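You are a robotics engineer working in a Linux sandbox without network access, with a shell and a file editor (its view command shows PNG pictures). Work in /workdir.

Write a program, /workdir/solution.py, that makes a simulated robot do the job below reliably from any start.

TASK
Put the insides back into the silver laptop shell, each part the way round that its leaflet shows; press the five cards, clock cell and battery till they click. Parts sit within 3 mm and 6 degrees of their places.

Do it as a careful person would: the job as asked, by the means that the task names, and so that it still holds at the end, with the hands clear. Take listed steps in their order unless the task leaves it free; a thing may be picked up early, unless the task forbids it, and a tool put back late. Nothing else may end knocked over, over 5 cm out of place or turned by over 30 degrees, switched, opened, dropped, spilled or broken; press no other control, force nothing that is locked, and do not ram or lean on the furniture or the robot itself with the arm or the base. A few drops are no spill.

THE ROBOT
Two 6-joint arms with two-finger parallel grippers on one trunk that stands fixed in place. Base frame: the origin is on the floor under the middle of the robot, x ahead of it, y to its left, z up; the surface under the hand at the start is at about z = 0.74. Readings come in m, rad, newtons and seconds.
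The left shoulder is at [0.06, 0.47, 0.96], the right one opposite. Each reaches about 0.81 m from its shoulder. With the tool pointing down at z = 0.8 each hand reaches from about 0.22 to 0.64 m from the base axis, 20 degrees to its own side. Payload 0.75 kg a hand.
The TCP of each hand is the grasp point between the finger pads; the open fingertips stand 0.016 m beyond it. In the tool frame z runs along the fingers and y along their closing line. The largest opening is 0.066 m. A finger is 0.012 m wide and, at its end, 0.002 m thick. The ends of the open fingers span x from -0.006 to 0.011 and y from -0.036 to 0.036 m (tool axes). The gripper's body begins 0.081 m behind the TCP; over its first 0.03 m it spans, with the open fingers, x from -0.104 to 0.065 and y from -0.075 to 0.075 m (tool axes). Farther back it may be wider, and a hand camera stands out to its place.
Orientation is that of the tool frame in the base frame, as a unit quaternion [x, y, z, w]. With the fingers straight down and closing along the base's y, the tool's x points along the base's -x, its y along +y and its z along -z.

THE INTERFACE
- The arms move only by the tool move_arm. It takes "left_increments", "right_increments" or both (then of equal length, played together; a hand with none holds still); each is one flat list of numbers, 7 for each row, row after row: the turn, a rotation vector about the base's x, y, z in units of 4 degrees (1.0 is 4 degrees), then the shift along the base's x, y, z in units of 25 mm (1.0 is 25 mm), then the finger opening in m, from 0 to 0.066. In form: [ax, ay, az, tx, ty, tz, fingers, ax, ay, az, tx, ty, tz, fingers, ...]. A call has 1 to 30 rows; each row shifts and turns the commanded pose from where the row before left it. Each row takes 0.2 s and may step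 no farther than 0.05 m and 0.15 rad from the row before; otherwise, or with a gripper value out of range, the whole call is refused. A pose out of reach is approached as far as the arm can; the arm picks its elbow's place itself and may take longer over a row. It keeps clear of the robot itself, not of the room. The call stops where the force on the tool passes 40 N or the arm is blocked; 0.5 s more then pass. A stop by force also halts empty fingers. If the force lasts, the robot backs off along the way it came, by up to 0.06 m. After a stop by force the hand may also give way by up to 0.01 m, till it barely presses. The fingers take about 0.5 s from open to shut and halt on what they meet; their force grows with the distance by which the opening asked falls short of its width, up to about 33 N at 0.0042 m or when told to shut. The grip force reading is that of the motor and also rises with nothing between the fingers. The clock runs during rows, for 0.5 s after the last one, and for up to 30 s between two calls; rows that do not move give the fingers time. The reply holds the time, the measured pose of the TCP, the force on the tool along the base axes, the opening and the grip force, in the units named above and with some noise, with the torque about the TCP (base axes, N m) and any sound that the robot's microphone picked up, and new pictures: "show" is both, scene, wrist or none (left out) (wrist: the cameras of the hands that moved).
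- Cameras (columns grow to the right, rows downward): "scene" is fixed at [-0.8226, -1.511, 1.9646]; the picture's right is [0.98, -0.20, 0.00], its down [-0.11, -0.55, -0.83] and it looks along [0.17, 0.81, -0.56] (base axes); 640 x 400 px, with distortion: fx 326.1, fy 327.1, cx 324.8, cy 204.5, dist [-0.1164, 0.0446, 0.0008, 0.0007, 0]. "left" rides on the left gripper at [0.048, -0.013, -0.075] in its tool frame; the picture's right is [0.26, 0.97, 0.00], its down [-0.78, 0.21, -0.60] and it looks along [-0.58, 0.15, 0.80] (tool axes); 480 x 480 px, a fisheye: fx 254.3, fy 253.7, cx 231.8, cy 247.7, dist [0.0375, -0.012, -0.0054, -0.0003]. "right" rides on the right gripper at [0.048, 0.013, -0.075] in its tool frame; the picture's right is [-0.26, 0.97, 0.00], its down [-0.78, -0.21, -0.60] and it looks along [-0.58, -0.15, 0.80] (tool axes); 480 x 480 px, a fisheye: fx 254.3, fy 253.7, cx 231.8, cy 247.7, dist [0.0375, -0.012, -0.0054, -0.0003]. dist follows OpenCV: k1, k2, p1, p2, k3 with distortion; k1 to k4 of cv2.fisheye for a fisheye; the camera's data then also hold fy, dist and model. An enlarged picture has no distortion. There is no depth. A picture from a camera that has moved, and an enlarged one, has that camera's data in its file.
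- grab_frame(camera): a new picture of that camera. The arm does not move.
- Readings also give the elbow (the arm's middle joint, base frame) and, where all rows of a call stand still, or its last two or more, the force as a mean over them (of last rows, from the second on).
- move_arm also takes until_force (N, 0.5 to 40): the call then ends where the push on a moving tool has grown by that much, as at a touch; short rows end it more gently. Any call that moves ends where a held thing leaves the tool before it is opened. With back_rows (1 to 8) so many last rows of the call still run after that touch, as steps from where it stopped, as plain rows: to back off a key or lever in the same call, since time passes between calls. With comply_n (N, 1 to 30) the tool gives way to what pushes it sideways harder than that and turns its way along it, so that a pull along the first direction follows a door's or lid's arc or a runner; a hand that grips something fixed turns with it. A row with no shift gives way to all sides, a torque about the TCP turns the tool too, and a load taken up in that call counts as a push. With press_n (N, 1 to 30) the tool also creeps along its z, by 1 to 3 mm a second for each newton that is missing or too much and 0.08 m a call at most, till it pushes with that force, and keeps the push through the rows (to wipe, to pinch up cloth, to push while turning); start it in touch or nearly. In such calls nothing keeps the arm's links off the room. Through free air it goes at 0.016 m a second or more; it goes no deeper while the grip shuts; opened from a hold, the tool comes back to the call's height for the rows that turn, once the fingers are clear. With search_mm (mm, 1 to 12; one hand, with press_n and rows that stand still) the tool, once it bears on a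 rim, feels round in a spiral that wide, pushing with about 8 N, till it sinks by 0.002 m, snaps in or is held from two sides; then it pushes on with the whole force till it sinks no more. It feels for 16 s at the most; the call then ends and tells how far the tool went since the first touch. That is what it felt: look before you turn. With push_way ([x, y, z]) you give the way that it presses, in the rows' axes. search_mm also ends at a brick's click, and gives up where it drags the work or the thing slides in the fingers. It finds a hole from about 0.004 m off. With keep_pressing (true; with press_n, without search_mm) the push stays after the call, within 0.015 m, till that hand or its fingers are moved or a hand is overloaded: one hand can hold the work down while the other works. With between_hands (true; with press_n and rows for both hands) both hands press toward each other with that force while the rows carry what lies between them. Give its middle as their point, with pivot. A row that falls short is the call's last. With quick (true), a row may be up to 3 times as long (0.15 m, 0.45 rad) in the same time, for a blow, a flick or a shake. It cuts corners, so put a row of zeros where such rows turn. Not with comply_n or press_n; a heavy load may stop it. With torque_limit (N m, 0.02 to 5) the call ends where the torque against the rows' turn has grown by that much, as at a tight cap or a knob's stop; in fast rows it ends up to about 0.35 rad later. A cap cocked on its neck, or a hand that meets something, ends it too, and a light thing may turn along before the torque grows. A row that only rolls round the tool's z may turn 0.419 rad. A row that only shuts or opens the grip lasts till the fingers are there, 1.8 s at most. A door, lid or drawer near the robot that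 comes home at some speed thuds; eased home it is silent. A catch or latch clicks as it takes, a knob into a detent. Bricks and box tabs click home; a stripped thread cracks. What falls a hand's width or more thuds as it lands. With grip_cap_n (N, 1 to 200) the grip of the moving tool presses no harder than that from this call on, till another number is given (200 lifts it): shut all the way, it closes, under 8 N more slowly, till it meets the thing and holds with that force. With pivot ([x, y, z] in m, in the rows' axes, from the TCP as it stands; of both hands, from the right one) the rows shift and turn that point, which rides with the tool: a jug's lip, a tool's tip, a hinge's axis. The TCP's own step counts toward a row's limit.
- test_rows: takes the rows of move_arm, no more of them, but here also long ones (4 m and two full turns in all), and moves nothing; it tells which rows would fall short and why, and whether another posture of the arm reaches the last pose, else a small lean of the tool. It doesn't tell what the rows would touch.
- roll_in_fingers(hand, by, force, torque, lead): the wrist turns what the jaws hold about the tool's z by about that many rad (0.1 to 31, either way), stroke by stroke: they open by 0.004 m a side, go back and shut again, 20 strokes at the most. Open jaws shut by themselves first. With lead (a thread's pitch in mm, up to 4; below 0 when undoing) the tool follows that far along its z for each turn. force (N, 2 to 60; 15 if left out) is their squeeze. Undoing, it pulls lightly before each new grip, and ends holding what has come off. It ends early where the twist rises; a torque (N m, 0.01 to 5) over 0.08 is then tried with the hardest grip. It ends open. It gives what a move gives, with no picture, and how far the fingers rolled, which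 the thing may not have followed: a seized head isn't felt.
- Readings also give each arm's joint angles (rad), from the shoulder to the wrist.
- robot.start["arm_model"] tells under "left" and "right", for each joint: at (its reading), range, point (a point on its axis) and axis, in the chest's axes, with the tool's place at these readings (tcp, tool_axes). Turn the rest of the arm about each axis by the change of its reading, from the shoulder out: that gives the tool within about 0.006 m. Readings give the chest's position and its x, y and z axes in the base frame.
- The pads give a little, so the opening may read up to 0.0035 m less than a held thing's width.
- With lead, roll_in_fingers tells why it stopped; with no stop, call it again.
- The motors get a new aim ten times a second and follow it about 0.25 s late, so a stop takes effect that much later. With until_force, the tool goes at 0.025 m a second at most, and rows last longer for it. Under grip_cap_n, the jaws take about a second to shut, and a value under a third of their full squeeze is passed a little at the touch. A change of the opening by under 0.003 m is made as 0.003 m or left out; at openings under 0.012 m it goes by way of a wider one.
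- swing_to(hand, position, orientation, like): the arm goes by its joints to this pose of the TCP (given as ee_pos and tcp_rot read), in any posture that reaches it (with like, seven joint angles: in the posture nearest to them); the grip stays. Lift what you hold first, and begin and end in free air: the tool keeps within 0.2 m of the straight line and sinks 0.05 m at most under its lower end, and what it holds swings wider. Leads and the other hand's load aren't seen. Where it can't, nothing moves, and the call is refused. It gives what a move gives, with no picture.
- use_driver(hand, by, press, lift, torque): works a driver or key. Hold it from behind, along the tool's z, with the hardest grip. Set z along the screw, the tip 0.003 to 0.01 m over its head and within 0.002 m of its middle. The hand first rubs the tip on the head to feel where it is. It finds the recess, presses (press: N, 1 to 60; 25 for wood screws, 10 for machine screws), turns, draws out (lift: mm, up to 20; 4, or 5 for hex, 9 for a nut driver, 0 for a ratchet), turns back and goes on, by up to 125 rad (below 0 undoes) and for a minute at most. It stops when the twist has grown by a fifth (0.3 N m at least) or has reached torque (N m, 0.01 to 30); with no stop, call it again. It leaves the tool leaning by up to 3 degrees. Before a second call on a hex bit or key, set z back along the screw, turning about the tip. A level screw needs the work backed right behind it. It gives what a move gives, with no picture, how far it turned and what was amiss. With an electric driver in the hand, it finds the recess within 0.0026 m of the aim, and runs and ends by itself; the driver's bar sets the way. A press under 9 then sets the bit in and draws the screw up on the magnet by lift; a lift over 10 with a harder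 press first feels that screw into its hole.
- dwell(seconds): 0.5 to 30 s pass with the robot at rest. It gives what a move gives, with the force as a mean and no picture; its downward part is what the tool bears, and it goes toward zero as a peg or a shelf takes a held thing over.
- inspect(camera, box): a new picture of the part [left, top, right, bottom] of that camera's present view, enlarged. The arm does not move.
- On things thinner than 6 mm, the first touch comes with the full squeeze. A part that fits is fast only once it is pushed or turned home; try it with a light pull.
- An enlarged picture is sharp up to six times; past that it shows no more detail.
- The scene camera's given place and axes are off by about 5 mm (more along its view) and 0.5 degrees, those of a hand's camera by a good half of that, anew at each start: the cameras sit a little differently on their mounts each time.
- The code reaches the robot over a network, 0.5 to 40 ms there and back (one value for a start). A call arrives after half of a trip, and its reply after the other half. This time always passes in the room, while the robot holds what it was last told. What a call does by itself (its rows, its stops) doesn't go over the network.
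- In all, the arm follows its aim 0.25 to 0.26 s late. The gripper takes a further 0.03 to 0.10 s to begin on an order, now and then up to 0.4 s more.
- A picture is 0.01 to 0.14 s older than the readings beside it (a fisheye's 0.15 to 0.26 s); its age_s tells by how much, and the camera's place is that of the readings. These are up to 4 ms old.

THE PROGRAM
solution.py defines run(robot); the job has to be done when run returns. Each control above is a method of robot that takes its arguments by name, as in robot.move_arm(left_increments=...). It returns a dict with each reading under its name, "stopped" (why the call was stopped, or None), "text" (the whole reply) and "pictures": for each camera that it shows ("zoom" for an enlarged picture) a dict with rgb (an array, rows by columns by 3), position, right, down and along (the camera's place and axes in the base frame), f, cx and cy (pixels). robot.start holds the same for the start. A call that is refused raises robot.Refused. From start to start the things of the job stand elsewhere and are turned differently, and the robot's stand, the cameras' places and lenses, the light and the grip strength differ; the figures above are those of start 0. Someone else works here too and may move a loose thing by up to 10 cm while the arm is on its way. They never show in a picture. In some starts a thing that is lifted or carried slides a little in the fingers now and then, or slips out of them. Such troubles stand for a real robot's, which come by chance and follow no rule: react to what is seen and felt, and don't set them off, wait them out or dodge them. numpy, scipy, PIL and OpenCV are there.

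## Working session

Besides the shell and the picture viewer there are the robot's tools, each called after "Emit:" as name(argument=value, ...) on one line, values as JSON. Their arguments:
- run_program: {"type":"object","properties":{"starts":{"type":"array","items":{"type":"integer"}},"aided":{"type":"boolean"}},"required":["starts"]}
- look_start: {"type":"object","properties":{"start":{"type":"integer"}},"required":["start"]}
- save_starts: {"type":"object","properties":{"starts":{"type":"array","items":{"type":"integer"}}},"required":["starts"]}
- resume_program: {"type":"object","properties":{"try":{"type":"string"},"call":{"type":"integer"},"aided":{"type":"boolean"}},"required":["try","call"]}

Start 0 reads:
clock: 0.0
left_ee_pos: [0.3248, 0.1393, 1.0008]
left_tcp_rot: [0.003, 1.0, 0.009, -0.006]
left_ft_force: [0.0, -0.4, 0.3]
left_wrist_torque: [0.0, 0.04, 0.0]
left_finger_gap: 0.066
left_finger_force: 0.0
left_joint angles: [0.895, 0.244, 0.0, 1.447, 0.0, 1.471, 0.89]
left_elbow: [0.141, 0.3679, 1.2371]
right_ee_pos: [0.3179, -0.1544, 1.0306]
right_tcp_rot: [-0.003, 1.0, -0.008, -0.006]
right_ft_force: [0.4, -0.8, 0.5]
right_wrist_torque: [-0.01, 0.02, -0.01]
right_finger_gap: 0.066
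right_finger_force: 0.0
right_joint angles: [0.885, 0.178, 0.0, 1.44, 0.0, 1.545, 0.88]
right_elbow: [0.131, -0.3829, 1.2449]
chest position: [-0.0, -0.0, 0.96]
chest axes: [[1.0, 0.0, 0.0], [0.0, 1.0, 0.0], [0.0, 0.0, 1.0]]
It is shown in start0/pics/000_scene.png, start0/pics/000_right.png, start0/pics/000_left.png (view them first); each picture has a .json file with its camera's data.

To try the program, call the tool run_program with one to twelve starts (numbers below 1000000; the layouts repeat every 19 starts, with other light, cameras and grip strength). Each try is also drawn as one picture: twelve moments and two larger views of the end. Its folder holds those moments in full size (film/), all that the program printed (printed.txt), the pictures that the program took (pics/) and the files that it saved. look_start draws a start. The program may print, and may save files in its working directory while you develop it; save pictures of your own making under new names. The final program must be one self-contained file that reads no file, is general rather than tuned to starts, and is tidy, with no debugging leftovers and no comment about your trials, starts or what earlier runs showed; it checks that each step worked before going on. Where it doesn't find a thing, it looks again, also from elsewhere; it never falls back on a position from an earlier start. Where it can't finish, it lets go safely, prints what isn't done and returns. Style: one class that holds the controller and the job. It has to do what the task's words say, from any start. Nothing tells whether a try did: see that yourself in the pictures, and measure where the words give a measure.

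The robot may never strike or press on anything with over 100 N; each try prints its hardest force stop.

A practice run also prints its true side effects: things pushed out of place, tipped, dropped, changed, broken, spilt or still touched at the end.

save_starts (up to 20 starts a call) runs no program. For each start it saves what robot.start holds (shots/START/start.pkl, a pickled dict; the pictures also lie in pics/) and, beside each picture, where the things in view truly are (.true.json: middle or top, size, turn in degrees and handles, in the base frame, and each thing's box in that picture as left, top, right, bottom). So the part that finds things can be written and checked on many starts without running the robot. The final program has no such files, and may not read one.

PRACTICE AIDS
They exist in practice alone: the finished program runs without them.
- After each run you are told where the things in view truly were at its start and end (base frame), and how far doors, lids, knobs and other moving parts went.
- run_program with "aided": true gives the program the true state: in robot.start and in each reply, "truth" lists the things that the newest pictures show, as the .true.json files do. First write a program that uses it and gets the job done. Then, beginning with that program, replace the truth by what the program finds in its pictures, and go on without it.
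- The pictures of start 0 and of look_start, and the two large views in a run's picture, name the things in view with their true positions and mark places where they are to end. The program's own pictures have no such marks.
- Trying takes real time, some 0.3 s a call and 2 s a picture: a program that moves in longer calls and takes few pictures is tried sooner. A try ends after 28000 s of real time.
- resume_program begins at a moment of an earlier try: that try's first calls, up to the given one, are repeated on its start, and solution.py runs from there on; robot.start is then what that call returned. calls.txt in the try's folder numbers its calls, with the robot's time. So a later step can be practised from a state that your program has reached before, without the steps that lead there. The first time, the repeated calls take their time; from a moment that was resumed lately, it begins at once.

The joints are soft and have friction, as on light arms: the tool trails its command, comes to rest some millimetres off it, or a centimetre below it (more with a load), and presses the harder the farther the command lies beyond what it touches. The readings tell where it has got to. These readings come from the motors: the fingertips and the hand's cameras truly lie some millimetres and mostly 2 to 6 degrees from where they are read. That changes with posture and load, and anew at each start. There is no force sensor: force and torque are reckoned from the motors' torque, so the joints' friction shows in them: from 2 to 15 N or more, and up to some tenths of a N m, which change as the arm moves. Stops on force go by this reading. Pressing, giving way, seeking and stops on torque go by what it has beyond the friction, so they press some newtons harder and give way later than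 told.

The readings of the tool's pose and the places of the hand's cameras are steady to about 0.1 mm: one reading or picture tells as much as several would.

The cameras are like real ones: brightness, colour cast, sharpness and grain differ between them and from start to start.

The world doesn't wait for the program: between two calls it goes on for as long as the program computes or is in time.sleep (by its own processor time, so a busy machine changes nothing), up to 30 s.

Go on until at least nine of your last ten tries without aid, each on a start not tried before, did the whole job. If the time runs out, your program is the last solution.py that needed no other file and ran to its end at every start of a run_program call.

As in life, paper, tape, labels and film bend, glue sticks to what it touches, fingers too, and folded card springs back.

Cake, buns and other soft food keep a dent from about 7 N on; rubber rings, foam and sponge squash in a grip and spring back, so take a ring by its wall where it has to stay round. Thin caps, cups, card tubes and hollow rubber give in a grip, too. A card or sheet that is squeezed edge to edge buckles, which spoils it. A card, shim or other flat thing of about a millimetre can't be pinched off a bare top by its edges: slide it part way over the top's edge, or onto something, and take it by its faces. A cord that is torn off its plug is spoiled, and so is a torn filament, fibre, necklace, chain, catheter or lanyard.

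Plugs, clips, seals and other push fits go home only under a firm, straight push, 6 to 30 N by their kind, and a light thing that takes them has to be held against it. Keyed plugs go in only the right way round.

```bash
cd /workdir; ls -laR . | head -50; cat start0/pics/*.json; nproc; free -g; python3 -c "import cv2, scipy, numpy; print(cv2.__version__, scipy.__version__, numpy.__version__)"; pip list 2>/dev/null
```

```text
.:
total 16
drwxr-xr-x  4 agent agent 4096 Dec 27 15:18 .
drwxr-xr-x 22 root  root  4096 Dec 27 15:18 ..
drwxr-xr-x  2 agent agent 4096 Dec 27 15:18 pics
drwxr-xr-x  3 agent agent 4096 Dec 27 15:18 start0

./pics:
total 8
drwxr-xr-x 2 agent agent 4096 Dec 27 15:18 .
drwxr-xr-x 4 agent agent 4096 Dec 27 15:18 ..

./start0:
total 12
drwxr-xr-x 3 agent agent 4096 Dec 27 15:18 .
drwxr-xr-x 4 agent agent 4096 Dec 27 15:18 ..
drwxr-xr-x 2 agent agent 4096 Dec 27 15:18 pics

./start0/pics:
total 1104
drwxr-xr-x 2 agent agent   4096 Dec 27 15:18 .
drwxr-xr-x 3 agent agent   4096 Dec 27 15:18 ..
-rw-r--r-- 1 agent agent    271 Jan  1  1970 000_left.json
-rw-r--r-- 1 agent agent 344776 Jan  1  1970 000_left.png
-rw-r--r-- 1 agent agent    278 Jan  1  1970 000_right.json
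-rw-r--r-- 1 agent agent 352364 Jan  1  1970 000_right.png
-rw-r--r-- 1 agent agent    277 Jan  1  1970 000_scene.json
-rw-r--r-- 1 agent agent 403014 Jan  1  1970 000_scene.png
{"position": [0.2773, 0.1243, 1.0758], "right": [-0.2504, 0.968, 0.0194], "down": [0.784, 0.191, 0.5907], "along": [0.568, 0.1631, -0.8067], "f": 254.3, "cx": 231.8, "cy": 247.7, "fy": 253.7, "dist": [0.0375, -0.012, -0.0054, -0.0003], "model": "fisheye", "age_s": 0.158}{"position": [0.2713, -0.1403, 1.1057], "right": [0.2523, 0.9675, -0.0191], "down": [0.7838, -0.1927, 0.5903], "along": [0.5674, -0.1639, -0.8069], "f": 254.3, "cx": 231.8, "cy": 247.7, "fy": 253.7, "dist": [0.0375, -0.012, -0.0054, -0.0003], "model": "fisheye", "age_s": 0.194}{"position": [-0.8226, -1.511, 1.9646], "right": [0.9795, -0.2016, 0.0], "down": [-0.1135, -0.5517, -0.8263], "along": [0.1666, 0.8093, -0.5633], "f": 326.1, "cx": 324.8, "cy": 204.5, "fy": 327.1, "dist": [-0.1164, 0.0446, 0.0008, 0.0007, 0], "model": "radial", "age_s": 0.084}2
               total        used        free      shared  buff/cache   available
Mem:               3           0           3           0           0           3
Swap:              0           0           0
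4.12.0 1.16.1 2.3.5
```

View /workdir/start0/pics/000_scene.png

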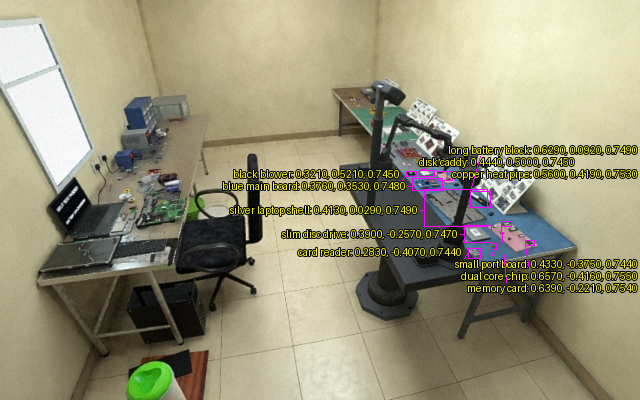

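View /workdir/start0/pics/000_right.png

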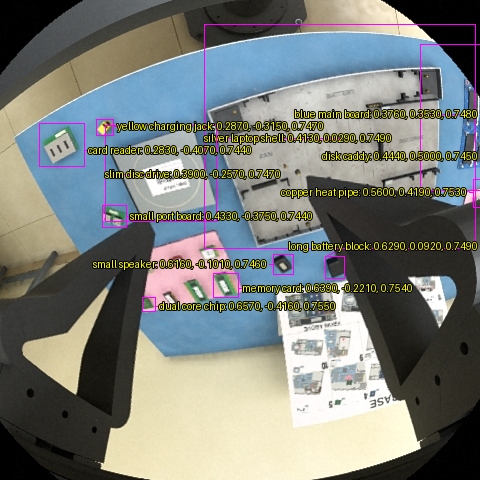

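View /workdir/start0/pics/000_left.png

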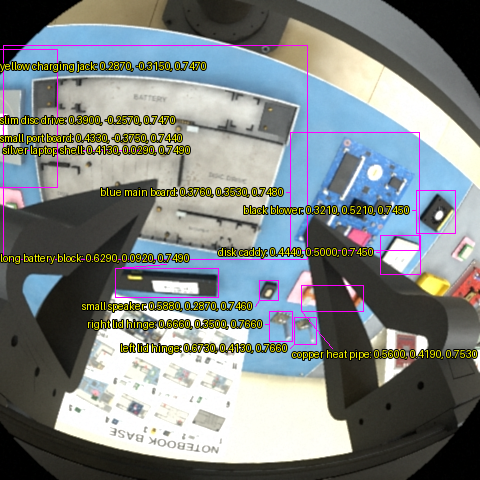

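Emit:
save_starts(starts=[0,1,2,3,4,5,6,7,8,9,10,11,12,13,14,15,16,17,18])

```text
shots/0: start.pkl, pics/000_scene.true.json, pics/000_right.true.json, pics/000_left.true.json
shots/1: start.pkl, pics/000_scene.true.json, pics/000_right.true.json, pics/000_left.true.json
shots/2: start.pkl, pics/000_scene.true.json, pics/000_right.true.json, pics/000_left.true.json
shots/3: start.pkl, pics/000_scene.true.json, pics/000_right.true.json, pics/000_left.true.json
shots/4: start.pkl, pics/000_scene.true.json, pics/000_right.true.json, pics/000_left.true.json
shots/5: start.pkl, pics/000_scene.true.json, pics/000_right.true.json, pics/000_left.true.json
shots/6: start.pkl, pics/000_scene.true.json, pics/000_right.true.json, pics/000_left.true.json
shots/7: start.pkl, pics/000_scene.true.json, pics/000_right.true.json, pics/000_left.true.json
shots/8: start.pkl, pics/000_scene.true.json, pics/000_right.true.json, pics/000_left.true.json
shots/9: start.pkl, pics/000_scene.true.json, pics/000_right.true.json, pics/000_left.true.json
shots/10: start.pkl, pics/000_scene.true.json, pics/000_right.true.json, pics/000_left.true.json
shots/11: start.pkl, pics/000_scene.true.json, pics/000_right.true.json, pics/000_left.true.json
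shots/12: start.pkl, pics/000_scene.true.json, pics/000_right.true.json, pics/000_left.true.json
shots/13: start.pkl, pics/000_scene.true.json, pics/000_right.true.json, pics/000_left.true.json
shots/14: start.pkl, pics/000_scene.true.json, pics/000_right.true.json, pics/000_left.true.json
shots/15: start.pkl, pics/000_scene.true.json, pics/000_right.true.json, pics/000_left.true.json
shots/16: start.pkl, pics/000_scene.true.json, pics/000_right.true.json, pics/000_left.true.json
shots/17: start.pkl, pics/000_scene.true.json, pics/000_right.true.json, pics/000_left.true.json
shots/18: start.pkl, pics/000_scene.true.json, pics/000_right.true.json, pics/000_left.true.json
```

Emit:
look_start(start=1)

```text
clock: 0.0
left_ee_pos: [0.3256, 0.1394, 1.0098]
left_tcp_rot: [0.001, 1.0, 0.009, -0.007]
left_ft_force: [-0.3, -1.3, -0.3]
left_wrist_torque: [0.0, 0.0, 0.0]
left_finger_gap: 0.066
left_finger_force: 0.1
left_joint angles: [0.894, 0.243, 0.0, 1.421, 0.0, 1.501, 0.892]
left_elbow: [0.1411, 0.369, 1.2369]
right_ee_pos: [0.2641, -0.1173, 1.0692]
right_tcp_rot: [-0.003, 1.0, -0.01, -0.006]
right_ft_force: [0.0, -0.4, -0.1]
right_wrist_torque: [-0.04, 0.03, -0.03]
right_finger_gap: 0.066
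right_finger_force: 0.0
right_joint angles: [1.045, 0.183, 0.0, 1.306, 0.002, 1.677, 1.04]
right_elbow: [0.1169, -0.3719, 1.244]
chest position: [-0.0002, 0.0, 0.9601]
chest axes: [[1.0, 0.0, 0.0], [0.0, 1.0, 0.0], [0.0, 0.0, 1.0]]
pictures: runs/002_start1/pics/000_scene.png, runs/002_start1/pics/000_right.png, runs/002_start1/pics/000_left.png
```

```bash
cd /workdir; ls -R shots/0 runs; cat shots/0/pics/000_left.true.json; echo; cat shots/0/pics/000_right.true.json; echo; cat shots/0/pics/000_scene.true.json; python3 -c "
import pickle
d=pickle.load(open('shots/0/start.pkl','rb'))
for k,v in d.items():
    if k=='pictures':
        for c,p in v.items(): print(c,{a:(b.shape if hasattr(b,'shape') and b.ndim>1 else b) for a,b in p.items()})
    else: print(k,v)
"
```

```text
runs:
002_start1

runs/002_start1:
pics

runs/002_start1/pics:
000_left.json
000_left.png
000_right.json
000_right.png
000_scene.json
000_scene.png

shots/0:
pics
start.pkl

shots/0/pics:
000_left.json
000_left.png
000_left.true.json
000_right.json
000_right.png
000_right.true.json
000_scene.json
000_scene.png
000_scene.true.json
{"time_s": 0.0, "things": [{"name": "silver laptop shell", "centre": [0.413, 0.029, 0.749], "size": [0.37, 0.245, 0.019], "yaw": 96.0, "tilt": 0, "foot_top_z": [0.74, 0.759], "box": [3, 45, 307, 259]}, {"name": "blue main board", "centre": [0.376, 0.353, 0.748], "size": [0.145, 0.183, 0.016], "yaw": -89.0, "tilt": 0, "foot_top_z": [0.74, 0.756], "box": [290, 132, 419, 250]}, {"name": "black blower", "centre": [0.321, 0.521, 0.745], "size": [0.06, 0.06, 0.01], "yaw": -95.0, "tilt": 0, "foot_top_z": [0.74, 0.75], "box": [416, 190, 455, 233]}, {"name": "disk caddy", "centre": [0.444, 0.5, 0.745], "size": [0.07, 0.1, 0.01], "yaw": -87.0, "tilt": 0, "foot_top_z": [0.74, 0.749],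 "box": [380, 235, 420, 274]}, {"name": "slim disc drive", "centre": [0.39, -0.257, 0.747], "size": [0.129, 0.128, 0.014], "yaw": -90.0, "tilt": 0, "foot_top_z": [0.74, 0.753], "box": [-51, 49, 57, 187]}, {"name": "card reader", "centre": [0.283, -0.407, 0.744], "size": [0.06, 0.042, 0.008], "yaw": 92.0, "tilt": 0, "foot_top_z": [0.74, 0.748]}, {"name": "small port board", "centre": [0.433, -0.375, 0.744], "size": [0.026, 0.042, 0.008], "yaw": -38.0, "tilt": 0, "foot_top_z": [0.74, 0.748], "box": [-46, 124, -23, 161]}, {"name": "yellow charging jack", "centre": [0.287, -0.315, 0.747], "size": [0.012, 0.016, 0.015], "yaw": -154.0, "tilt": 0, "foot_top_z": [0.74, 0.755], "box": [-26, 57, -8, 78]}, {"name": "small speaker", "centre": [0.588, 0.287, 0.746], "size": [0.024, 0.038, 0.012], "yaw": -88.0, "tilt": 0, "foot_top_z": [0.74, 0.752], "box": [259, 280, 278, 300]}, {"name": "left lid hinge", "centre": [0.673, 0.413, 0.766], "size": [0.034, 0.038, 0.052], "yaw": -49.0, "tilt": 0, "foot_top_z": [0.74, 0.792], "box": [294, 317, 316, 344]}, {"name": "small speaker", "centre": [0.616, -0.101, 0.746], "size": [0.024, 0.038, 0.012], "yaw": -66.0, "tilt": 0, "foot_top_z": [0.74, 0.752]}, {"name": "right lid hinge", "centre": [0.666, 0.35, 0.766], "size": [0.034, 0.038, 0.052], "yaw": 83.0, "tilt": 0, "foot_top_z": [0.74, 0.792], "box": [269, 311, 292, 341]}, {"name": "copper heat pipe", "centre": [0.56, 0.419, 0.753], "size": [0.136, 0.066, 0.016], "yaw": -86.0, "tilt": 0, "foot_top_z": [0.745, 0.761], "box": [301, 285, 363, 311]}, {"name": "dual core chip", "centre": [0.657, -0.416, 0.755], "size": [0.035, 0.035, 0.004], "yaw": 5.0, "tilt": 0, "foot_top_z": [0.753, 0.757]}, {"name": "long battery block", "centre": [0.629, 0.092, 0.749], "size": [0.204, 0.044, 0.018], "yaw": -76.0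, "tilt": 0, "foot_top_z": [0.74, 0.758], "box": [115, 268, 218, 297]}, {"name": "memory card", "centre": [0.639, -0.221, 0.754], "size": [0.03, 0.068, 0.003], "yaw": -85.0, "tilt": 0, "foot_top_z": [0.753, 0.756]}]}
{"time_s": 0.0, "things": [{"name": "silver laptop shell", "centre": [0.413, 0.029, 0.749], "size": [0.37, 0.245, 0.019], "yaw": 96.0, "tilt": 0, "foot_top_z": [0.74, 0.759], "box": [204, 24, 475, 248]}, {"name": "blue main board", "centre": [0.376, 0.353, 0.748], "size": [0.145, 0.183, 0.016], "yaw": -89.0, "tilt": 0, "foot_top_z": [0.74, 0.756], "box": [420, 44, 521, 190]}, {"name": "black blower", "centre": [0.321, 0.521, 0.745], "size": [0.06, 0.06, 0.01], "yaw": -95.0, "tilt": 0, "foot_top_z": [0.74, 0.75]}, {"name": "disk caddy", "centre": [0.444, 0.5, 0.745], "size": [0.07, 0.1, 0.01], "yaw": -87.0, "tilt": 0, "foot_top_z": [0.74, 0.749], "box": [490, 125, 520, 185]}, {"name": "slim disc drive", "centre": [0.39, -0.257, 0.747], "size": [0.129, 0.128, 0.014], "yaw": -90.0, "tilt": 0, "foot_top_z": [0.74, 0.753], "box": [105, 125, 216, 221]}, {"name": "card reader", "centre": [0.283, -0.407, 0.744], "size": [0.06, 0.042, 0.008], "yaw": 92.0, "tilt": 0, "foot_top_z": [0.74, 0.748], "box": [39, 123, 84, 166]}, {"name": "small port board", "centre": [0.433, -0.375, 0.744], "size": [0.026, 0.042, 0.008], "yaw": -38.0, "tilt": 0, "foot_top_z": [0.74, 0.748], "box": [102, 205, 126, 227]}, {"name": "yellow charging jack", "centre": [0.287, -0.315, 0.747], "size": [0.012, 0.016, 0.015], "yaw": -154.0, "tilt": 0, "foot_top_z": [0.74, 0.755], "box": [96, 119, 113, 135]}, {"name": "small speaker", "centre": [0.588, 0.287, 0.746], "size": [0.024, 0.038, 0.012], "yaw": -88.0, "tilt": 0, "foot_top_z": [0.74, 0.752]}, {"name": "left lid hinge", "centre": [0.673, 0.413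, 0.766], "size": [0.034, 0.038, 0.052], "yaw": -49.0, "tilt": 0, "foot_top_z": [0.74, 0.792]}, {"name": "small speaker", "centre": [0.616, -0.101, 0.746], "size": [0.024, 0.038, 0.012], "yaw": -66.0, "tilt": 0, "foot_top_z": [0.74, 0.752], "box": [273, 254, 293, 274]}, {"name": "right lid hinge", "centre": [0.666, 0.35, 0.766], "size": [0.034, 0.038, 0.052], "yaw": 83.0, "tilt": 0, "foot_top_z": [0.74, 0.792]}, {"name": "copper heat pipe", "centre": [0.56, 0.419, 0.753], "size": [0.136, 0.066, 0.016], "yaw": -86.0, "tilt": 0, "foot_top_z": [0.745, 0.761], "box": [473, 179, 508, 207]}, {"name": "dual core chip", "centre": [0.657, -0.416, 0.755], "size": [0.035, 0.035, 0.004], "yaw": 5.0, "tilt": 0, "foot_top_z": [0.753, 0.757], "box": [142, 297, 155, 311]}, {"name": "long battery block", "centre": [0.629, 0.092, 0.749], "size": [0.204, 0.044, 0.018], "yaw": -76.0, "tilt": 0, "foot_top_z": [0.74, 0.758], "box": [325, 256, 344, 278]}, {"name": "memory card", "centre": [0.639, -0.221, 0.754], "size": [0.03, 0.068, 0.003], "yaw": -85.0, "tilt": 0, "foot_top_z": [0.753, 0.756], "box": [213, 273, 238, 297]}]}
{"time_s": 0.0, "things": [{"name": "silver laptop shell", "centre": [0.413, 0.029, 0.749], "size": [0.37, 0.245, 0.019], "yaw": 96.0, "tilt": 0, "foot_top_z": [0.74, 0.759], "box": [424, 189, 487, 226]}, {"name": "blue main board", "centre": [0.376, 0.353, 0.748], "size": [0.145, 0.183, 0.016], "yaw": -89.0, "tilt": 0, "foot_top_z": [0.74, 0.756], "box": [412, 178, 442, 190]}, {"name": "black blower", "centre": [0.321, 0.521, 0.745], "size": [0.06, 0.06, 0.01], "yaw": -95.0, "tilt": 0, "foot_top_z": [0.74, 0.75], "box": [406, 171, 416, 176]}, {"name": "disk caddy", "centre": [0.444, 0.5, 0.745], "size": [0.07, 0.1, 0.01], "yaw": -87.0, "tilt": 0, "foot_top_z": [0.74, 0.749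], "box": [419, 170, 434, 176]}, {"name": "slim disc drive", "centre": [0.39, -0.257, 0.747], "size": [0.129, 0.128, 0.014], "yaw": -90.0, "tilt": 0, "foot_top_z": [0.74, 0.753], "box": [464, 225, 491, 242]}, {"name": "card reader", "centre": [0.283, -0.407, 0.744], "size": [0.06, 0.042, 0.008], "yaw": 92.0, "tilt": 0, "foot_top_z": [0.74, 0.748], "box": [468, 248, 480, 258]}, {"name": "small port board", "centre": [0.433, -0.375, 0.744], "size": [0.026, 0.042, 0.008], "yaw": -38.0, "tilt": 0, "foot_top_z": [0.74, 0.748], "box": [491, 243, 496, 249]}, {"name": "yellow charging jack", "centre": [0.287, -0.315, 0.747], "size": [0.012, 0.016, 0.015], "yaw": -154.0, "tilt": 0, "foot_top_z": [0.74, 0.755]}, {"name": "small speaker", "centre": [0.588, 0.287, 0.746], "size": [0.024, 0.038, 0.012], "yaw": -88.0, "tilt": 0, "foot_top_z": [0.74, 0.752]}, {"name": "left lid hinge", "centre": [0.673, 0.413, 0.766], "size": [0.034, 0.038, 0.052], "yaw": -49.0, "tilt": 0, "foot_top_z": [0.74, 0.792]}, {"name": "small speaker", "centre": [0.616, -0.101, 0.746], "size": [0.024, 0.038, 0.012], "yaw": -66.0, "tilt": 0, "foot_top_z": [0.74, 0.752]}, {"name": "right lid hinge", "centre": [0.666, 0.35, 0.766], "size": [0.034, 0.038, 0.052], "yaw": 83.0, "tilt": 0, "foot_top_z": [0.74, 0.792]}, {"name": "copper heat pipe", "centre": [0.56, 0.419, 0.753], "size": [0.136, 0.066, 0.016], "yaw": -86.0, "tilt": 0, "foot_top_z": [0.745, 0.761], "box": [437, 171, 452, 180]}, {"name": "dual core chip", "centre": [0.657, -0.416, 0.755], "size": [0.035, 0.035, 0.004], "yaw": 5.0, "tilt": 0, "foot_top_z": [0.753, 0.757], "box": [525, 240, 534, 245]}, {"name": "long battery block", "centre": [0.629, 0.092, 0.749], "size": [0.204, 0.044, 0.018], "yaw": -76.0, "tilt": 0, "foot_top_z": [0.74, 0.758], "box":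 [470, 191, 490, 207]}, {"name": "memory card", "centre": [0.639, -0.221, 0.754], "size": [0.03, 0.068, 0.003], "yaw": -85.0, "tilt": 0, "foot_top_z": [0.753, 0.756], "box": [501, 221, 511, 226]}]}stopped None
text clock: 0.0
left_ee_pos: [0.3248, 0.1393, 1.0008]
left_tcp_rot: [0.003, 1.0, 0.009, -0.006]
left_ft_force: [0.0, -0.4, 0.3]
left_wrist_torque: [0.0, 0.04, 0.0]
left_finger_gap: 0.066
left_finger_force: 0.0
left_joint angles: [0.895, 0.244, 0.0, 1.447, 0.0, 1.471, 0.89]
left_elbow: [0.141, 0.3679, 1.2371]
right_ee_pos: [0.3179, -0.1544, 1.0306]
right_tcp_rot: [-0.003, 1.0, -0.008, -0.006]
right_ft_force: [0.4, -0.8, 0.5]
right_wrist_torque: [-0.01, 0.02, -0.01]
right_finger_gap: 0.066
right_finger_force: 0.0
right_joint angles: [0.885, 0.178, 0.0, 1.44, 0.0, 1.545, 0.88]
right_elbow: [0.131, -0.3829, 1.2449]
chest position: [-0.0, -0.0, 0.96]
chest axes: [[1.0, 0.0, 0.0], [0.0, 1.0, 0.0], [0.0, 0.0, 1.0]]
clock 0.0
left_ee_pos [0.3248, 0.1393, 1.0008]
left_tcp_rot [0.003, 1.0, 0.009, -0.006]
left_ft_force [0.0, -0.4, 0.3]
left_wrist_torque [0.0, 0.04, 0.0]
left_finger_gap 0.066
left_finger_force 0.0
left_joint angles [0.895, 0.244, 0.0, 1.447, 0.0, 1.471, 0.89]
left_elbow [0.141, 0.3679, 1.2371]
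right_ee_pos [0.3179, -0.1544, 1.0306]
right_tcp_rot [-0.003, 1.0, -0.008, -0.006]
right_ft_force [0.4, -0.8, 0.5]
right_wrist_torque [-0.01, 0.02, -0.01]
right_finger_gap 0.066
right_finger_force 0.0
right_joint angles [0.885, 0.178, 0.0, 1.44, 0.0, 1.545, 0.88]
right_elbow [0.131, -0.3829, 1.2449]
chest position [-0.0, -0.0, 0.96]
chest axes [[1.0, 0.0, 0.0], [0.0, 1.0, 0.0], [0.0, 0.0, 1.0]]
scene {'position': array([-0.8226, -1.511 ,  1.9646]), 'right': array([ 0.9795, -0.2016,  0.    ]), 'down': array([-0.1135, -0.5517, -0.8263]), 'along': array([ 0.1666,  0.8093, -0.5633]), 'f': 326.1, 'cx': 324.8, 'cy': 204.5, 'fy': 327.1, 'dist': array([-0.1164,  0.0446,  0.0008,  0.0007,  0.    ]), 'model': 'radial', 'age_s': 0.084, 'rgb': (400, 640, 3)}
right {'position': array([ 0.2713, -0.1403,  1.1057]), 'right': array([ 0.2523,  0.9675, -0.0191]), 'down': array([ 0.7838, -0.1927,  0.5903]), 'along': array([ 0.5674, -0.1639, -0.8069]), 'f': 254.3, 'cx': 231.8, 'cy': 247.7, 'fy': 253.7, 'dist': array([ 0.0375, -0.012 , -0.0054, -0.0003]), 'model': 'fisheye', 'age_s': 0.194, 'rgb': (480, 480, 3)}
left {'position': array([0.2773, 0.1243, 1.0758]), 'right': array([-0.2504,  0.968 ,  0.0194]), 'down': array([0.784 , 0.191 , 0.5907]), 'along': array([ 0.568 ,  0.1631, -0.8067]), 'f': 254.3, 'cx': 231.8, 'cy': 247.7, 'fy': 253.7, 'dist': array([ 0.0375, -0.012 , -0.0054, -0.0003]), 'model': 'fisheye', 'age_s': 0.158, 'rgb': (480, 480, 3)}
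arm_model {'left': {'at': [0.89553, 0.24417, 0.0, 1.44723, -0.00035, 1.47219, 0.89012], 'range': [[-3.05433, 3.05433], [-1.81514, 1.22173], [0.0, 0.0], [0.03491, 3.10669], [-3.05433, 3.05433], [-1.8326, 2.19911], [-3.05433, 3.05433]], 'point': [[0.06, 0.47, -0.048], [0.06, 0.47, 0.0], [0.06, 0.47, 0.0], [0.1414, 0.3683, 0.2767], [0.2656, 0.2133, 0.2527], [0.3276, 0.1358, 0.2406], [0.3262, 0.1376, 0.1359]], 'axis': [[0.0, 0.0, -1.0], [0.7806, 0.6251, 0.0], [0.0, 0.0, 0.0], [0.7806, 0.6251, 0.0], [-0.6205, 0.7749, 0.1202], [0.7806, 0.625, 0.0003], [0.0135, -0.0173, 0.9998]], 'slides': [False, False, False, False, False, False, False], 'tcp': [0.325, 0.1393, 0.0409], 'tool_axes': [[-0.9999, 0.0046, 0.0128], [0.0048, 0.9998, 0.0172], [-0.0127, 0.0173, -0.9998]]}, 'right': {'at': [0.88558, 0.17837, 0.0, 1.44025, 0.00035, 1.54427, 0.88017], 'range': [[-3.05433, 3.05433], [-1.81514, 1.22173], [0.0, 0.0], [0.03491, 3.10669], [-3.05433, 3.05433], [-1.8326, 2.19911], [-3.05433, 3.05433]], 'point': [[0.06, -0.47, -0.0481], [0.06, -0.47, 0.0], [0.06, -0.47, 0.0], [0.1308, -0.3834, 0.2847], [0.2572, -0.2288, 0.2751], [0.3204, -0.1514, 0.2704], [0.319, -0.1531, 0.1657]], 'axis': [[0.0, 0.0, 1.0], [-0.7742, 0.6329, 0.0], [0.0, 0.0, 0.0], [-0.7742, 0.6329, 0.0], [0.6322, 0.7734, -0.0477], [-0.7742, 0.6329, 0.0004], [-0.0137, -0.0161, -0.9998]], 'slides': [False, False, False, False, False, False, False], 'tcp': [0.3178, -0.1546, 0.0707], 'tool_axes': [[-0.9999, -0.0044, 0.013], [-0.0046, 0.9999, -0.016], [-0.0129, -0.0161, -0.9998]]}}
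```

View /workdir/runs/002_start1/pics/000_left.png

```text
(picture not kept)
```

View /workdir/runs/002_start1/pics/000_right.png

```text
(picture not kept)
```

```bash
cd /workdir; python3 -c "
import json,collections
T=collections.defaultdict(list)
for s in range(19):
    th=json.load(open(f'shots/{s}/pics/000_left.true.json'))['things']
    for t in th: T[t['name']].append((s,t['centre'],t['size'],t['yaw'],t['tilt'],t['foot_top_z'],[k for k in t if k not in('name','centre','size','yaw','tilt','foot_top_z','box')]))
for n,l in T.items():
    print(n, set(tuple(x[2]) for x in l), set(tuple(x[5]) for x in l), set(x[4] for x in l))
    print('   ', ' '.join(f'{x[0]}:({x[1][0]:.2f},{x[1][1]:.2f},{x[3]:.0f})' for x in l))
"
cat > solution.py <<'EOF'
import numpy as np
def run(robot):
    s = robot.start
    print(s.get('truth'))
    for cam in ('left','right'):
        for box in ([60,300,260,470],[270,270,430,430]):
            r = robot.inspect(camera=cam, box=box)
            print(r['text'])
            print({k:(v.shape if hasattr(v,'shape') and v.ndim>1 else v) for k,v in r['pictures']['zoom'].items()})
    r = robot.inspect(camera='scene', box=[450,140,550,230])
    print([m for m in dir(robot) if not m.startswith('_')])
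EOF
```

```text
silver laptop shell {(0.37, 0.245, 0.019)} {(0.74, 0.759)} {0}
    0:(0.41,0.03,96) 1:(0.46,0.09,-91) 2:(0.38,-0.01,88) 3:(0.36,0.00,-93) 4:(0.37,0.05,-86) 5:(0.42,-0.00,-92) 6:(0.43,-0.06,-88) 7:(0.39,0.04,-90) 8:(0.35,-0.02,-88) 9:(0.42,0.04,-89) 10:(0.32,0.05,-95) 11:(0.39,0.14,-87) 12:(0.36,0.14,-92) 13:(0.36,0.09,-93) 14:(0.43,-0.03,-90) 15:(0.38,0.09,-93) 16:(0.38,0.10,-94) 17:(0.35,0.05,-94) 18:(0.44,-0.01,-89)
blue main board {(0.145, 0.183, 0.016)} {(0.74, 0.756)} {0}
    0:(0.38,0.35,-89) 1:(0.36,0.39,-89) 2:(0.37,0.28,-85) 3:(0.30,0.29,-90) 4:(0.33,0.34,-88) 5:(0.39,0.29,-84) 6:(0.38,0.24,-84) 7:(0.30,0.33,-96) 8:(0.33,0.31,-114) 9:(0.35,0.37,-95) 10:(0.25,0.35,-86) 11:(0.33,0.42,-89) 12:(0.32,0.46,-88) 13:(0.36,0.40,-88) 14:(0.32,0.28,-89) 15:(0.30,0.38,-86) 16:(0.29,0.39,-89) 17:(0.30,0.34,-94) 18:(0.41,0.28,-86)
black blower {(0.06, 0.06, 0.01)} {(0.74, 0.75)} {0}
    0:(0.32,0.52,-95) 1:(0.28,0.58,-66) 2:(0.28,0.46,2) 3:(0.26,0.49,-36) 4:(0.23,0.51,88) 5:(0.30,0.49,-53) 6:(0.29,0.38,-96) 7:(0.28,0.50,60) 8:(0.26,0.50,-73) 9:(0.33,0.55,-86) 10:(0.21,0.50,177) 11:(0.24,0.66,-10) 12:(0.26,0.63,154) 13:(0.23,0.61,-101) 14:(0.23,0.42,159) 15:(0.27,0.55,82) 16:(0.23,0.51,-4) 17:(0.26,0.56,-148) 18:(0.34,0.52,134)
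disk caddy {(0.07, 0.1, 0.01)} {(0.74, 0.749)} {0}
    0:(0.44,0.50,-87) 1:(0.40,0.59,-6) 2:(0.38,0.45,168) 3:(0.38,0.43,-99) 4:(0.33,0.49,-39) 5:(0.42,0.44,-86) 6:(0.42,0.42,-55) 7:(0.38,0.51,6) 9:(0.44,0.53,101) 10:(0.33,0.49,-87) 11:(0.40,0.60,-116) 12:(0.39,0.59,-87) 13:(0.37,0.55,-86) 14:(0.35,0.48,139) 15:(0.38,0.56,-30) 16:(0.33,0.58,79) 17:(0.38,0.51,72) 18:(0.44,0.42,-80)
slim disc drive {(0.129, 0.128, 0.014)} {(0.74, 0.753)} {0}
    0:(0.39,-0.26,-90) 1:(0.33,-0.21,-113) 2:(0.31,-0.32,19) 3:(0.29,-0.33,-104) 4:(0.29,-0.24,158) 5:(0.32,-0.33,70) 6:(0.35,-0.33,-97) 7:(0.28,-0.22,1) 8:(0.29,-0.32,-93) 9:(0.32,-0.25,165) 10:(0.25,-0.27,-86) 11:(0.29,-0.17,-94) 12:(0.31,-0.15,-88) 13:(0.29,-0.22,-109) 14:(0.32,-0.36,-88) 15:(0.30,-0.20,-91) 16:(0.30,-0.20,-100) 17:(0.28,-0.26,-155) 18:(0.34,-0.31,-80)
card reader {(0.06, 0.042, 0.008)} {(0.74, 0.748)} {0}
    0:(0.28,-0.41,92) 1:(0.37,-0.37,65) 2:(0.35,-0.46,45) 3:(0.27,-0.48,129) 4:(0.30,-0.39,-55) 5:(0.34,-0.49,92) 6:(0.40,-0.53,95) 7:(0.35,-0.38,-30) 8:(0.22,-0.48,-26) 9:(0.40,-0.40,-58) 10:(0.27,-0.46,43) 11:(0.24,-0.30,-136) 12:(0.28,-0.32,-26) 13:(0.26,-0.39,-39) 14:(0.29,-0.47,-90) 15:(0.27,-0.36,26) 16:(0.28,-0.40,46) 17:(0.36,-0.46,11) 18:(0.31,-0.44,-84)
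small port board {(0.026, 0.042, 0.008)} {(0.74, 0.748)} {0}
    0:(0.43,-0.38,-38) 1:(0.28,0.04,-32) 2:(0.71,-0.35,32) 3:(0.64,-0.46,59) 4:(0.21,-0.36,109) 5:(0.25,-0.19,-172) 6:(0.27,-0.10,33) 7:(0.33,-0.46,-95) 8:(0.30,-0.49,-173) 9:(0.29,-0.38,-64) 10:(0.26,-0.38,66) 11:(0.72,-0.25,114) 12:(0.35,-0.26,-4) 13:(0.34,-0.37,-101) 14:(0.22,-0.42,177) 15:(0.20,0.00,75) 16:(0.28,-0.31,122) 17:(0.36,-0.39,-2) 18:(0.41,-0.44,-38)
yellow charging jack {(0.012, 0.016, 0.015)} {(0.74, 0.755)} {0}
    0:(0.29,-0.32,-154) 1:(0.48,-0.42,19) 2:(0.42,-0.29,164) 3:(0.31,-0.23,-102) 5:(0.54,-0.52,69) 6:(0.33,-0.46,85) 7:(0.27,-0.43,93) 8:(0.31,-0.41,51) 9:(0.27,-0.08,-32) 10:(0.21,-0.43,-80) 11:(0.31,-0.29,-86) 12:(0.29,-0.26,-112) 13:(0.62,-0.40,106) 14:(0.45,-0.52,15) 15:(0.22,-0.42,-14) 16:(0.20,-0.21,-75) 17:(0.60,-0.24,-93) 18:(0.36,-0.51,8)
small speaker {(0.024, 0.038, 0.012)} {(0.74, 0.752)} {0}
    0:(0.59,0.29,-88) 0:(0.62,-0.10,-66) 1:(0.71,0.45,-111) 1:(0.73,-0.31,174) 2:(0.72,0.34,-43) 2:(0.73,-0.27,179) 3:(0.65,0.26,102) 3:(0.54,-0.17,-170) 4:(0.59,0.28,-63) 4:(0.66,-0.34,-178) 5:(0.70,0.37,19) 5:(0.64,-0.17,-45) 6:(0.63,-0.23,64) 6:(0.69,-0.28,161) 7:(0.71,0.31,66) 7:(0.62,-0.23,-72) 8:(0.57,-0.19,-22) 8:(0.69,-0.40,-83) 9:(0.71,0.35,12) 9:(0.60,-0.09,-115) 10:(0.57,0.22,-153) 10:(0.69,-0.33,-95) 11:(0.56,0.30,-161) 11:(0.61,-0.03,-139) 12:(0.65,0.41,156) 12:(0.55,-0.06,-109) 13:(0.54,0.17,3) 13:(0.54,-0.07,-25) 14:(0.61,-0.27,-174) 15:(0.54,0.56,-77) 15:(0.60,-0.10,-169) 16:(0.59,0.54,30) 16:(0.66,-0.26,-139) 17:(0.62,0.36,-112) 17:(0.59,-0.10,-82) 18:(0.65,0.15,-56) 18:(0.69,-0.30,38)
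left lid hinge {(0.034, 0.038, 0.052)} {(0.74, 0.792)} {0}
    0:(0.67,0.41,-49) 1:(0.64,0.23,-125) 2:(0.57,0.17,79) 3:(0.56,0.48,0) 4:(0.50,0.56,-170) 5:(0.64,0.27,-96) 6:(0.60,0.13,-43) 9:(0.69,0.50,149) 10:(0.53,0.56,-1) 11:(0.67,0.34,143) 12:(0.59,0.37,158) 13:(0.72,0.39,-167) 14:(0.62,0.20,89) 15:(0.67,0.42,-68) 16:(0.61,0.43,-26) 17:(0.57,0.20,87) 18:(0.60,0.21,-180)
right lid hinge {(0.034, 0.038, 0.052)} {(0.74, 0.792)} {0}
    0:(0.67,0.35,83) 1:(0.78,0.43,-67) 2:(0.63,0.09,82) 3:(0.69,0.35,-163) 4:(0.58,0.18,161) 5:(0.62,0.17,48) 6:(0.69,0.28,-176) 7:(0.63,0.32,2) 8:(0.72,0.35,36) 9:(0.69,0.42,77) 10:(0.55,0.46,-70) 11:(0.66,0.45,-6) 12:(0.66,0.52,15) 13:(0.58,0.26,90) 14:(0.61,0.40,-106) 15:(0.60,0.33,59) 16:(0.59,0.29,-6) 17:(0.69,0.27,-2) 18:(0.76,0.33,139)
copper heat pipe {(0.136, 0.066, 0.016)} {(0.729, 0.763), (0.728, 0.764), (0.74, 0.761), (0.745, 0.761), (0.734, 0.757), (0.729, 0.764), (0.741, 0.762), (0.731, 0.764), (0.729, 0.757)} {0, 2, 3, 5, 7, 8}
    0:(0.56,0.42,-86) 1:(0.68,0.33,18) 2:(0.55,0.31,-95) 3:(0.49,0.28,-97) 4:(0.63,0.40,12) 5:(0.59,0.43,124) 6:(0.62,0.21,3) 7:(0.52,0.32,-72) 8:(0.57,0.26,-164) 9:(0.59,0.32,-59) 10:(0.64,0.34,-164) 11:(0.53,0.53,-89) 12:(0.50,0.52,-88) 13:(0.52,0.46,-87) 14:(0.58,0.29,169) 15:(0.51,0.38,106) 16:(0.50,0.45,-88) 17:(0.50,0.39,-90) 18:(0.64,0.37,119)
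dual core chip {(0.035, 0.035, 0.004)} {(0.753, 0.757)} {0}
    0:(0.66,-0.42,5) 1:(0.57,-0.37,1) 2:(0.58,-0.46,1) 3:(0.53,-0.46,-2) 4:(0.55,-0.38,1) 5:(0.56,-0.45,3) 6:(0.60,-0.49,8) 7:(0.53,-0.41,0) 8:(0.53,-0.47,3) 9:(0.66,-0.42,-6) 10:(0.49,-0.41,5) 11:(0.53,-0.34,2) 12:(0.54,-0.34,2) 13:(0.53,-0.39,-3) 14:(0.53,-0.46,0) 16:(0.52,-0.37,0) 17:(0.54,-0.39,2) 18:(0.61,-0.45,8)
long battery block {(0.204, 0.044, 0.018)} {(0.74, 0.758)} {0}
    0:(0.63,0.09,-76) 1:(0.65,0.07,-93) 2:(0.61,-0.07,119) 3:(0.56,0.03,-79) 4:(0.58,0.02,104) 5:(0.60,-0.02,-86) 6:(0.64,-0.04,-94) 7:(0.59,-0.04,109) 8:(0.58,0.03,-75) 9:(0.63,0.07,-88) 10:(0.55,0.08,-79) 11:(0.57,0.13,-91) 12:(0.60,0.16,-96) 13:(0.61,0.08,-95) 14:(0.61,-0.01,81) 15:(0.57,0.16,-104) 16:(0.60,0.04,-84) 17:(0.55,0.05,-106) 18:(0.64,-0.09,-71)
memory card {(0.03, 0.068, 0.003)} {(0.753, 0.756)} {0}
    0:(0.64,-0.22,-85) 1:(0.56,-0.17,-89) 2:(0.58,-0.27,-89) 3:(0.54,-0.27,-92) 4:(0.54,-0.18,-89) 4:(0.54,-0.25,91) 5:(0.55,-0.26,-87) 6:(0.57,-0.29,-82) 7:(0.53,-0.21,-90) 7:(0.53,-0.28,90) 8:(0.52,-0.28,-87) 8:(0.52,-0.34,93) 9:(0.68,-0.23,-96) 10:(0.47,-0.21,-85) 11:(0.53,-0.14,-88) 12:(0.53,-0.14,-88) 13:(0.53,-0.19,-93) 14:(0.53,-0.26,-90) 14:(0.53,-0.33,90) 15:(0.53,-0.17,-92) 15:(0.52,-0.23,88) 16:(0.52,-0.18,-90) 17:(0.53,-0.19,-88) 18:(0.58,-0.26,-82)
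storage card {(0.022, 0.042, 0.003)} {(0.753, 0.756)} {0}
    8:(0.53,-0.40,-87)
```

Emit:
run_program(starts=[0], aided=true)

```text
start 0: the program ran to its end; ended at 0 s after 5 calls; force stops 0; side effects: none; picture: runs/003_start0/film.png
truly, at the start (base frame, m): silver laptop shell middle [0.413, 0.029, 0.749], turned 96.0 degrees; blue main board middle [0.376, 0.353, 0.748], turned -89.0 degrees; black blower middle [0.321, 0.521, 0.745], turned -95.0 degrees; disk caddy middle [0.444, 0.5, 0.745], turned -87.0 degrees; slim disc drive middle [0.39, -0.257, 0.747], turned -90.0 degrees; card reader middle [0.283, -0.407, 0.744], turned 92.0 degrees; small port board middle [0.433, -0.375, 0.744], turned -38.0 degrees; yellow charging jack middle [0.287, -0.315, 0.747], turned -154.0 degrees; small speaker middle [0.588, 0.287, 0.746], turned -88.0 degrees; left lid hinge middle [0.673, 0.413, 0.766], turned -49.0 degrees; small speaker middle [0.616, -0.101, 0.746], turned -66.0 degrees; right lid hinge middle [0.666, 0.35, 0.766], turned 83.0 degrees; copper heat pipe middle [0.56, 0.419, 0.753], turned -86.0 degrees; dual core chip middle [0.657, -0.416, 0.755], turned 5.0 degrees; long battery block middle [0.629, 0.092, 0.749], turned -76.0 degrees; memory card middle [0.639, -0.221, 0.754], turned -85.0 degrees
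truly, at the end (base frame, m): silver laptop shell middle [0.413, 0.029, 0.749], turned 96.0 degrees; blue main board middle [0.376, 0.353, 0.748], turned -89.0 degrees; black blower middle [0.321, 0.521, 0.745], turned -95.0 degrees; disk caddy middle [0.444, 0.5, 0.745], turned -87.0 degrees; slim disc drive middle [0.39, -0.257, 0.747], turned -90.0 degrees; card reader middle [0.283, -0.407, 0.744], turned 92.0 degrees; small port board middle [0.433, -0.375, 0.744], turned -38.0 degrees; yellow charging jack middle [0.287, -0.315, 0.747], turned -154.0 degrees; small speaker middle [0.588, 0.287, 0.746], turned -88.0 degrees; left lid hinge middle [0.673, 0.413, 0.766], turned -49.0 degrees; small speaker middle [0.616, -0.101, 0.746], turned -66.0 degrees; right lid hinge middle [0.666, 0.35, 0.766], turned 83.0 degrees; copper heat pipe middle [0.56, 0.419, 0.753], turned -86.0 degrees; dual core chip middle [0.657, -0.416, 0.755], turned 5.0 degrees; long battery block middle [0.629, 0.092, 0.749], turned -76.0 degrees; memory card middle [0.639, -0.221, 0.754], turned -85.0 degrees
.315, 0.747], 'size': [0.012, 0.016, 0.015], 'yaw': -154.0, 'tilt': 0, 'foot_top_z': [0.74, 0.755]}, {'name': 'small speaker', 'centre': [0.588, 0.287, 0.746], 'size': [0.024, 0.038, 0.012], 'yaw': -88.0, 'tilt': 0, 'foot_top_z': [0.74, 0.752]}, {'name': 'left lid hinge', 'centre': [0.673, 0.413, 0.766], 'size': [0.034, 0.038, 0.052], 'yaw': -49.0, 'tilt': 0, 'foot_top_z': [0.74, 0.792]}, {'name': 'small speaker', 'centre': [0.616, -0.101, 0.746], 'size': [0.024, 0.038, 0.012], 'yaw': -66.0, 'tilt': 0, 'foot_top_z': [0.74, 0.752]}, {'name': 'right lid hinge', 'centre': [0.666, 0.35, 0.766], 'size': [0.034, 0.038, 0.052], 'yaw': 83.0, 'tilt': 0, 'foot_top_z': [0.74, 0.792]}, {'name':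 'copper heat pipe', 'centre': [0.56, 0.419, 0.753], 'size': [0.136, 0.066, 0.016], 'yaw': -86.0, 'tilt': 0, 'foot_top_z': [0.745, 0.761]}, {'name': 'dual core chip', 'centre': [0.657, -0.416, 0.755], 'size': [0.035, 0.035, 0.004], 'yaw': 5.0, 'tilt': 0, 'foot_top_z': [0.753, 0.757]}, {'name': 'long battery block', 'centre': [0.629, 0.092, 0.749], 'size': [0.204, 0.044, 0.018], 'yaw': -76.0, 'tilt': 0, 'foot_top_z': [0.74, 0.758]}, {'name': 'memory card', 'centre': [0.639, -0.221, 0.754], 'size': [0.03, 0.068, 0.003], 'yaw': -85.0, 'tilt': 0, 'foot_top_z': [0.753, 0.756]}]
1.44 times; it has an f, cx and cy of its own
{'position': array([0.2773, 0.1243, 1.0758]), 'right': array([-0.2504,  0.968 ,  0.0194]), 'down': array([0.784 , 0.191 , 0.5907]), 'along': array([ 0.568 ,  0.1631, -0.8067]), 'f': 366.6, 'cx': 425.6, 'cy': -74.8, 'age_s': 0.165, 'rgb': (480, 480, 3)}
1.71 times; it has an f, cx and cy of its own
{'position': array([0.2773, 0.1243, 1.0758]), 'right': array([-0.2504,  0.968 ,  0.0194]), 'down': array([0.784 , 0.191 , 0.5907]), 'along': array([ 0.568 ,  0.1631, -0.8067]), 'f': 436.0, 'cx': -66.4, 'cy': -31.3, 'age_s': 0.185, 'rgb': (480, 480, 3)}
1.44 times; it has an f, cx and cy of its own
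{'position': array([ 0.2713, -0.1403,  1.1057]), 'right': array([ 0.2523,  0.9675, -0.0191]), 'down': array([ 0.7838, -0.1927,  0.5903]), 'along': array([ 0.5674, -0.1639, -0.8069]), 'f': 366.6, 'cx': 425.6, 'cy': -74.8, 'age_s': 0.184, 'rgb': (480, 480, 3)}
1.71 times; it has an f, cx and cy of its own
{'position': array([ 0.2713, -0.1403,  1.1057]), 'right': array([ 0.2523,  0.9675, -0.0191]), 'down': array([ 0.7838, -0.1927,  0.5903]), 'along': array([ 0.5674, -0.1639, -0.8069]), 'f': 436.0, 'cx': -66.4, 'cy': -31.3, 'age_s': 0.181, 'rgb': (480, 480, 3)}
['Refused', 'start']
```

```bash
cd /workdir; ls -R runs/003_start0; cat runs/003_start0/calls.txt; head -c 1500 runs/003_start0/printed.txt
```

```text
runs/003_start0:
calls.txt
film
film.png
pics
printed.txt
solution.py

runs/003_start0/film:
00_0s.png
01_0s.png
02_0s.png
03_0s.png
04_0s.png
05_0s.png
06_0s.png
07_0s.png
08_0s.png
09_0s.png
10_0s.png
11_0s.png

runs/003_start0/pics:
000_left.json
000_left.png
000_right.json
000_right.png
000_scene.json
000_scene.png
001_zoom.json
001_zoom.png
002_zoom.json
002_zoom.png
003_zoom.json
003_zoom.png
004_zoom.json
004_zoom.png
005_zoom.json
005_zoom.png
1 0.0 s inspect
2 0.1 s inspect
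3 0.1 s inspect
4 0.1 s inspect
5 0.1 s inspect
[{'name': 'silver laptop shell', 'centre': [0.413, 0.029, 0.749], 'size': [0.37, 0.245, 0.019], 'yaw': 96.0, 'tilt': 0, 'foot_top_z': [0.74, 0.759]}, {'name': 'blue main board', 'centre': [0.376, 0.353, 0.748], 'size': [0.145, 0.183, 0.016], 'yaw': -89.0, 'tilt': 0, 'foot_top_z': [0.74, 0.756]}, {'name': 'black blower', 'centre': [0.321, 0.521, 0.745], 'size': [0.06, 0.06, 0.01], 'yaw': -95.0, 'tilt': 0, 'foot_top_z': [0.74, 0.75]}, {'name': 'disk caddy', 'centre': [0.444, 0.5, 0.745], 'size': [0.07, 0.1, 0.01], 'yaw': -87.0, 'tilt': 0, 'foot_top_z': [0.74, 0.749]}, {'name': 'slim disc drive', 'centre': [0.39, -0.257, 0.747], 'size': [0.129, 0.128, 0.014], 'yaw': -90.0, 'tilt': 0, 'foot_top_z': [0.74, 0.753]}, {'name': 'card reader', 'centre': [0.283, -0.407, 0.744], 'size': [0.06, 0.042, 0.008], 'yaw': 92.0, 'tilt': 0, 'foot_top_z': [0.74, 0.748]}, {'name': 'small port board', 'centre': [0.433, -0.375, 0.744], 'size': [0.026, 0.042, 0.008], 'yaw': -38.0, 'tilt': 0, 'foot_top_z': [0.74, 0.748]}, {'name': 'yellow charging jack', 'centre': [0.287, -0.315, 0.747], 'size': [0.012, 0.016, 0.015], 'yaw': -154.0, 'tilt': 0, 'foot_top_z': [0.74, 0.755]}, {'name': 'small speaker', 'centre': [0.588, 0.287, 0.746], 'size': [0.024, 0.038, 0.012], 'yaw': -88.0, 'tilt': 0, 'foot_top_z': [0.74, 0.752]}, {'name': 'left lid hinge', 'centre': [0.673, 0.413, 0.766], 'size': [0.034, 0.038, 0.052], 'yaw': -49.0, 'tilt': 0, 'foot_top_z': [0.74, 0.792]}, {'name': 'small speaker', 'centre': [0.616, 
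```

View /workdir/runs/003_start0/film.png

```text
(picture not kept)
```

```bash
cd /workdir; python3 -c "
import cv2,numpy as np
ims=[cv2.imread(f'runs/003_start0/pics/00{i}_zoom.png') for i in range(1,6)]
print([i.shape for i in ims])
a=np.hstack([cv2.rotate(i,cv2.ROTATE_180) for i in ims[:2]]);b=np.hstack([cv2.rotate(i,cv2.ROTATE_180) for i in ims[2:4]])
cv2.imwrite('/tmp/a.png',np.vstack([a,b]))
"
```

```text
[(480, 480, 3), (480, 480, 3), (480, 480, 3), (480, 480, 3), (397, 640, 3)]
```

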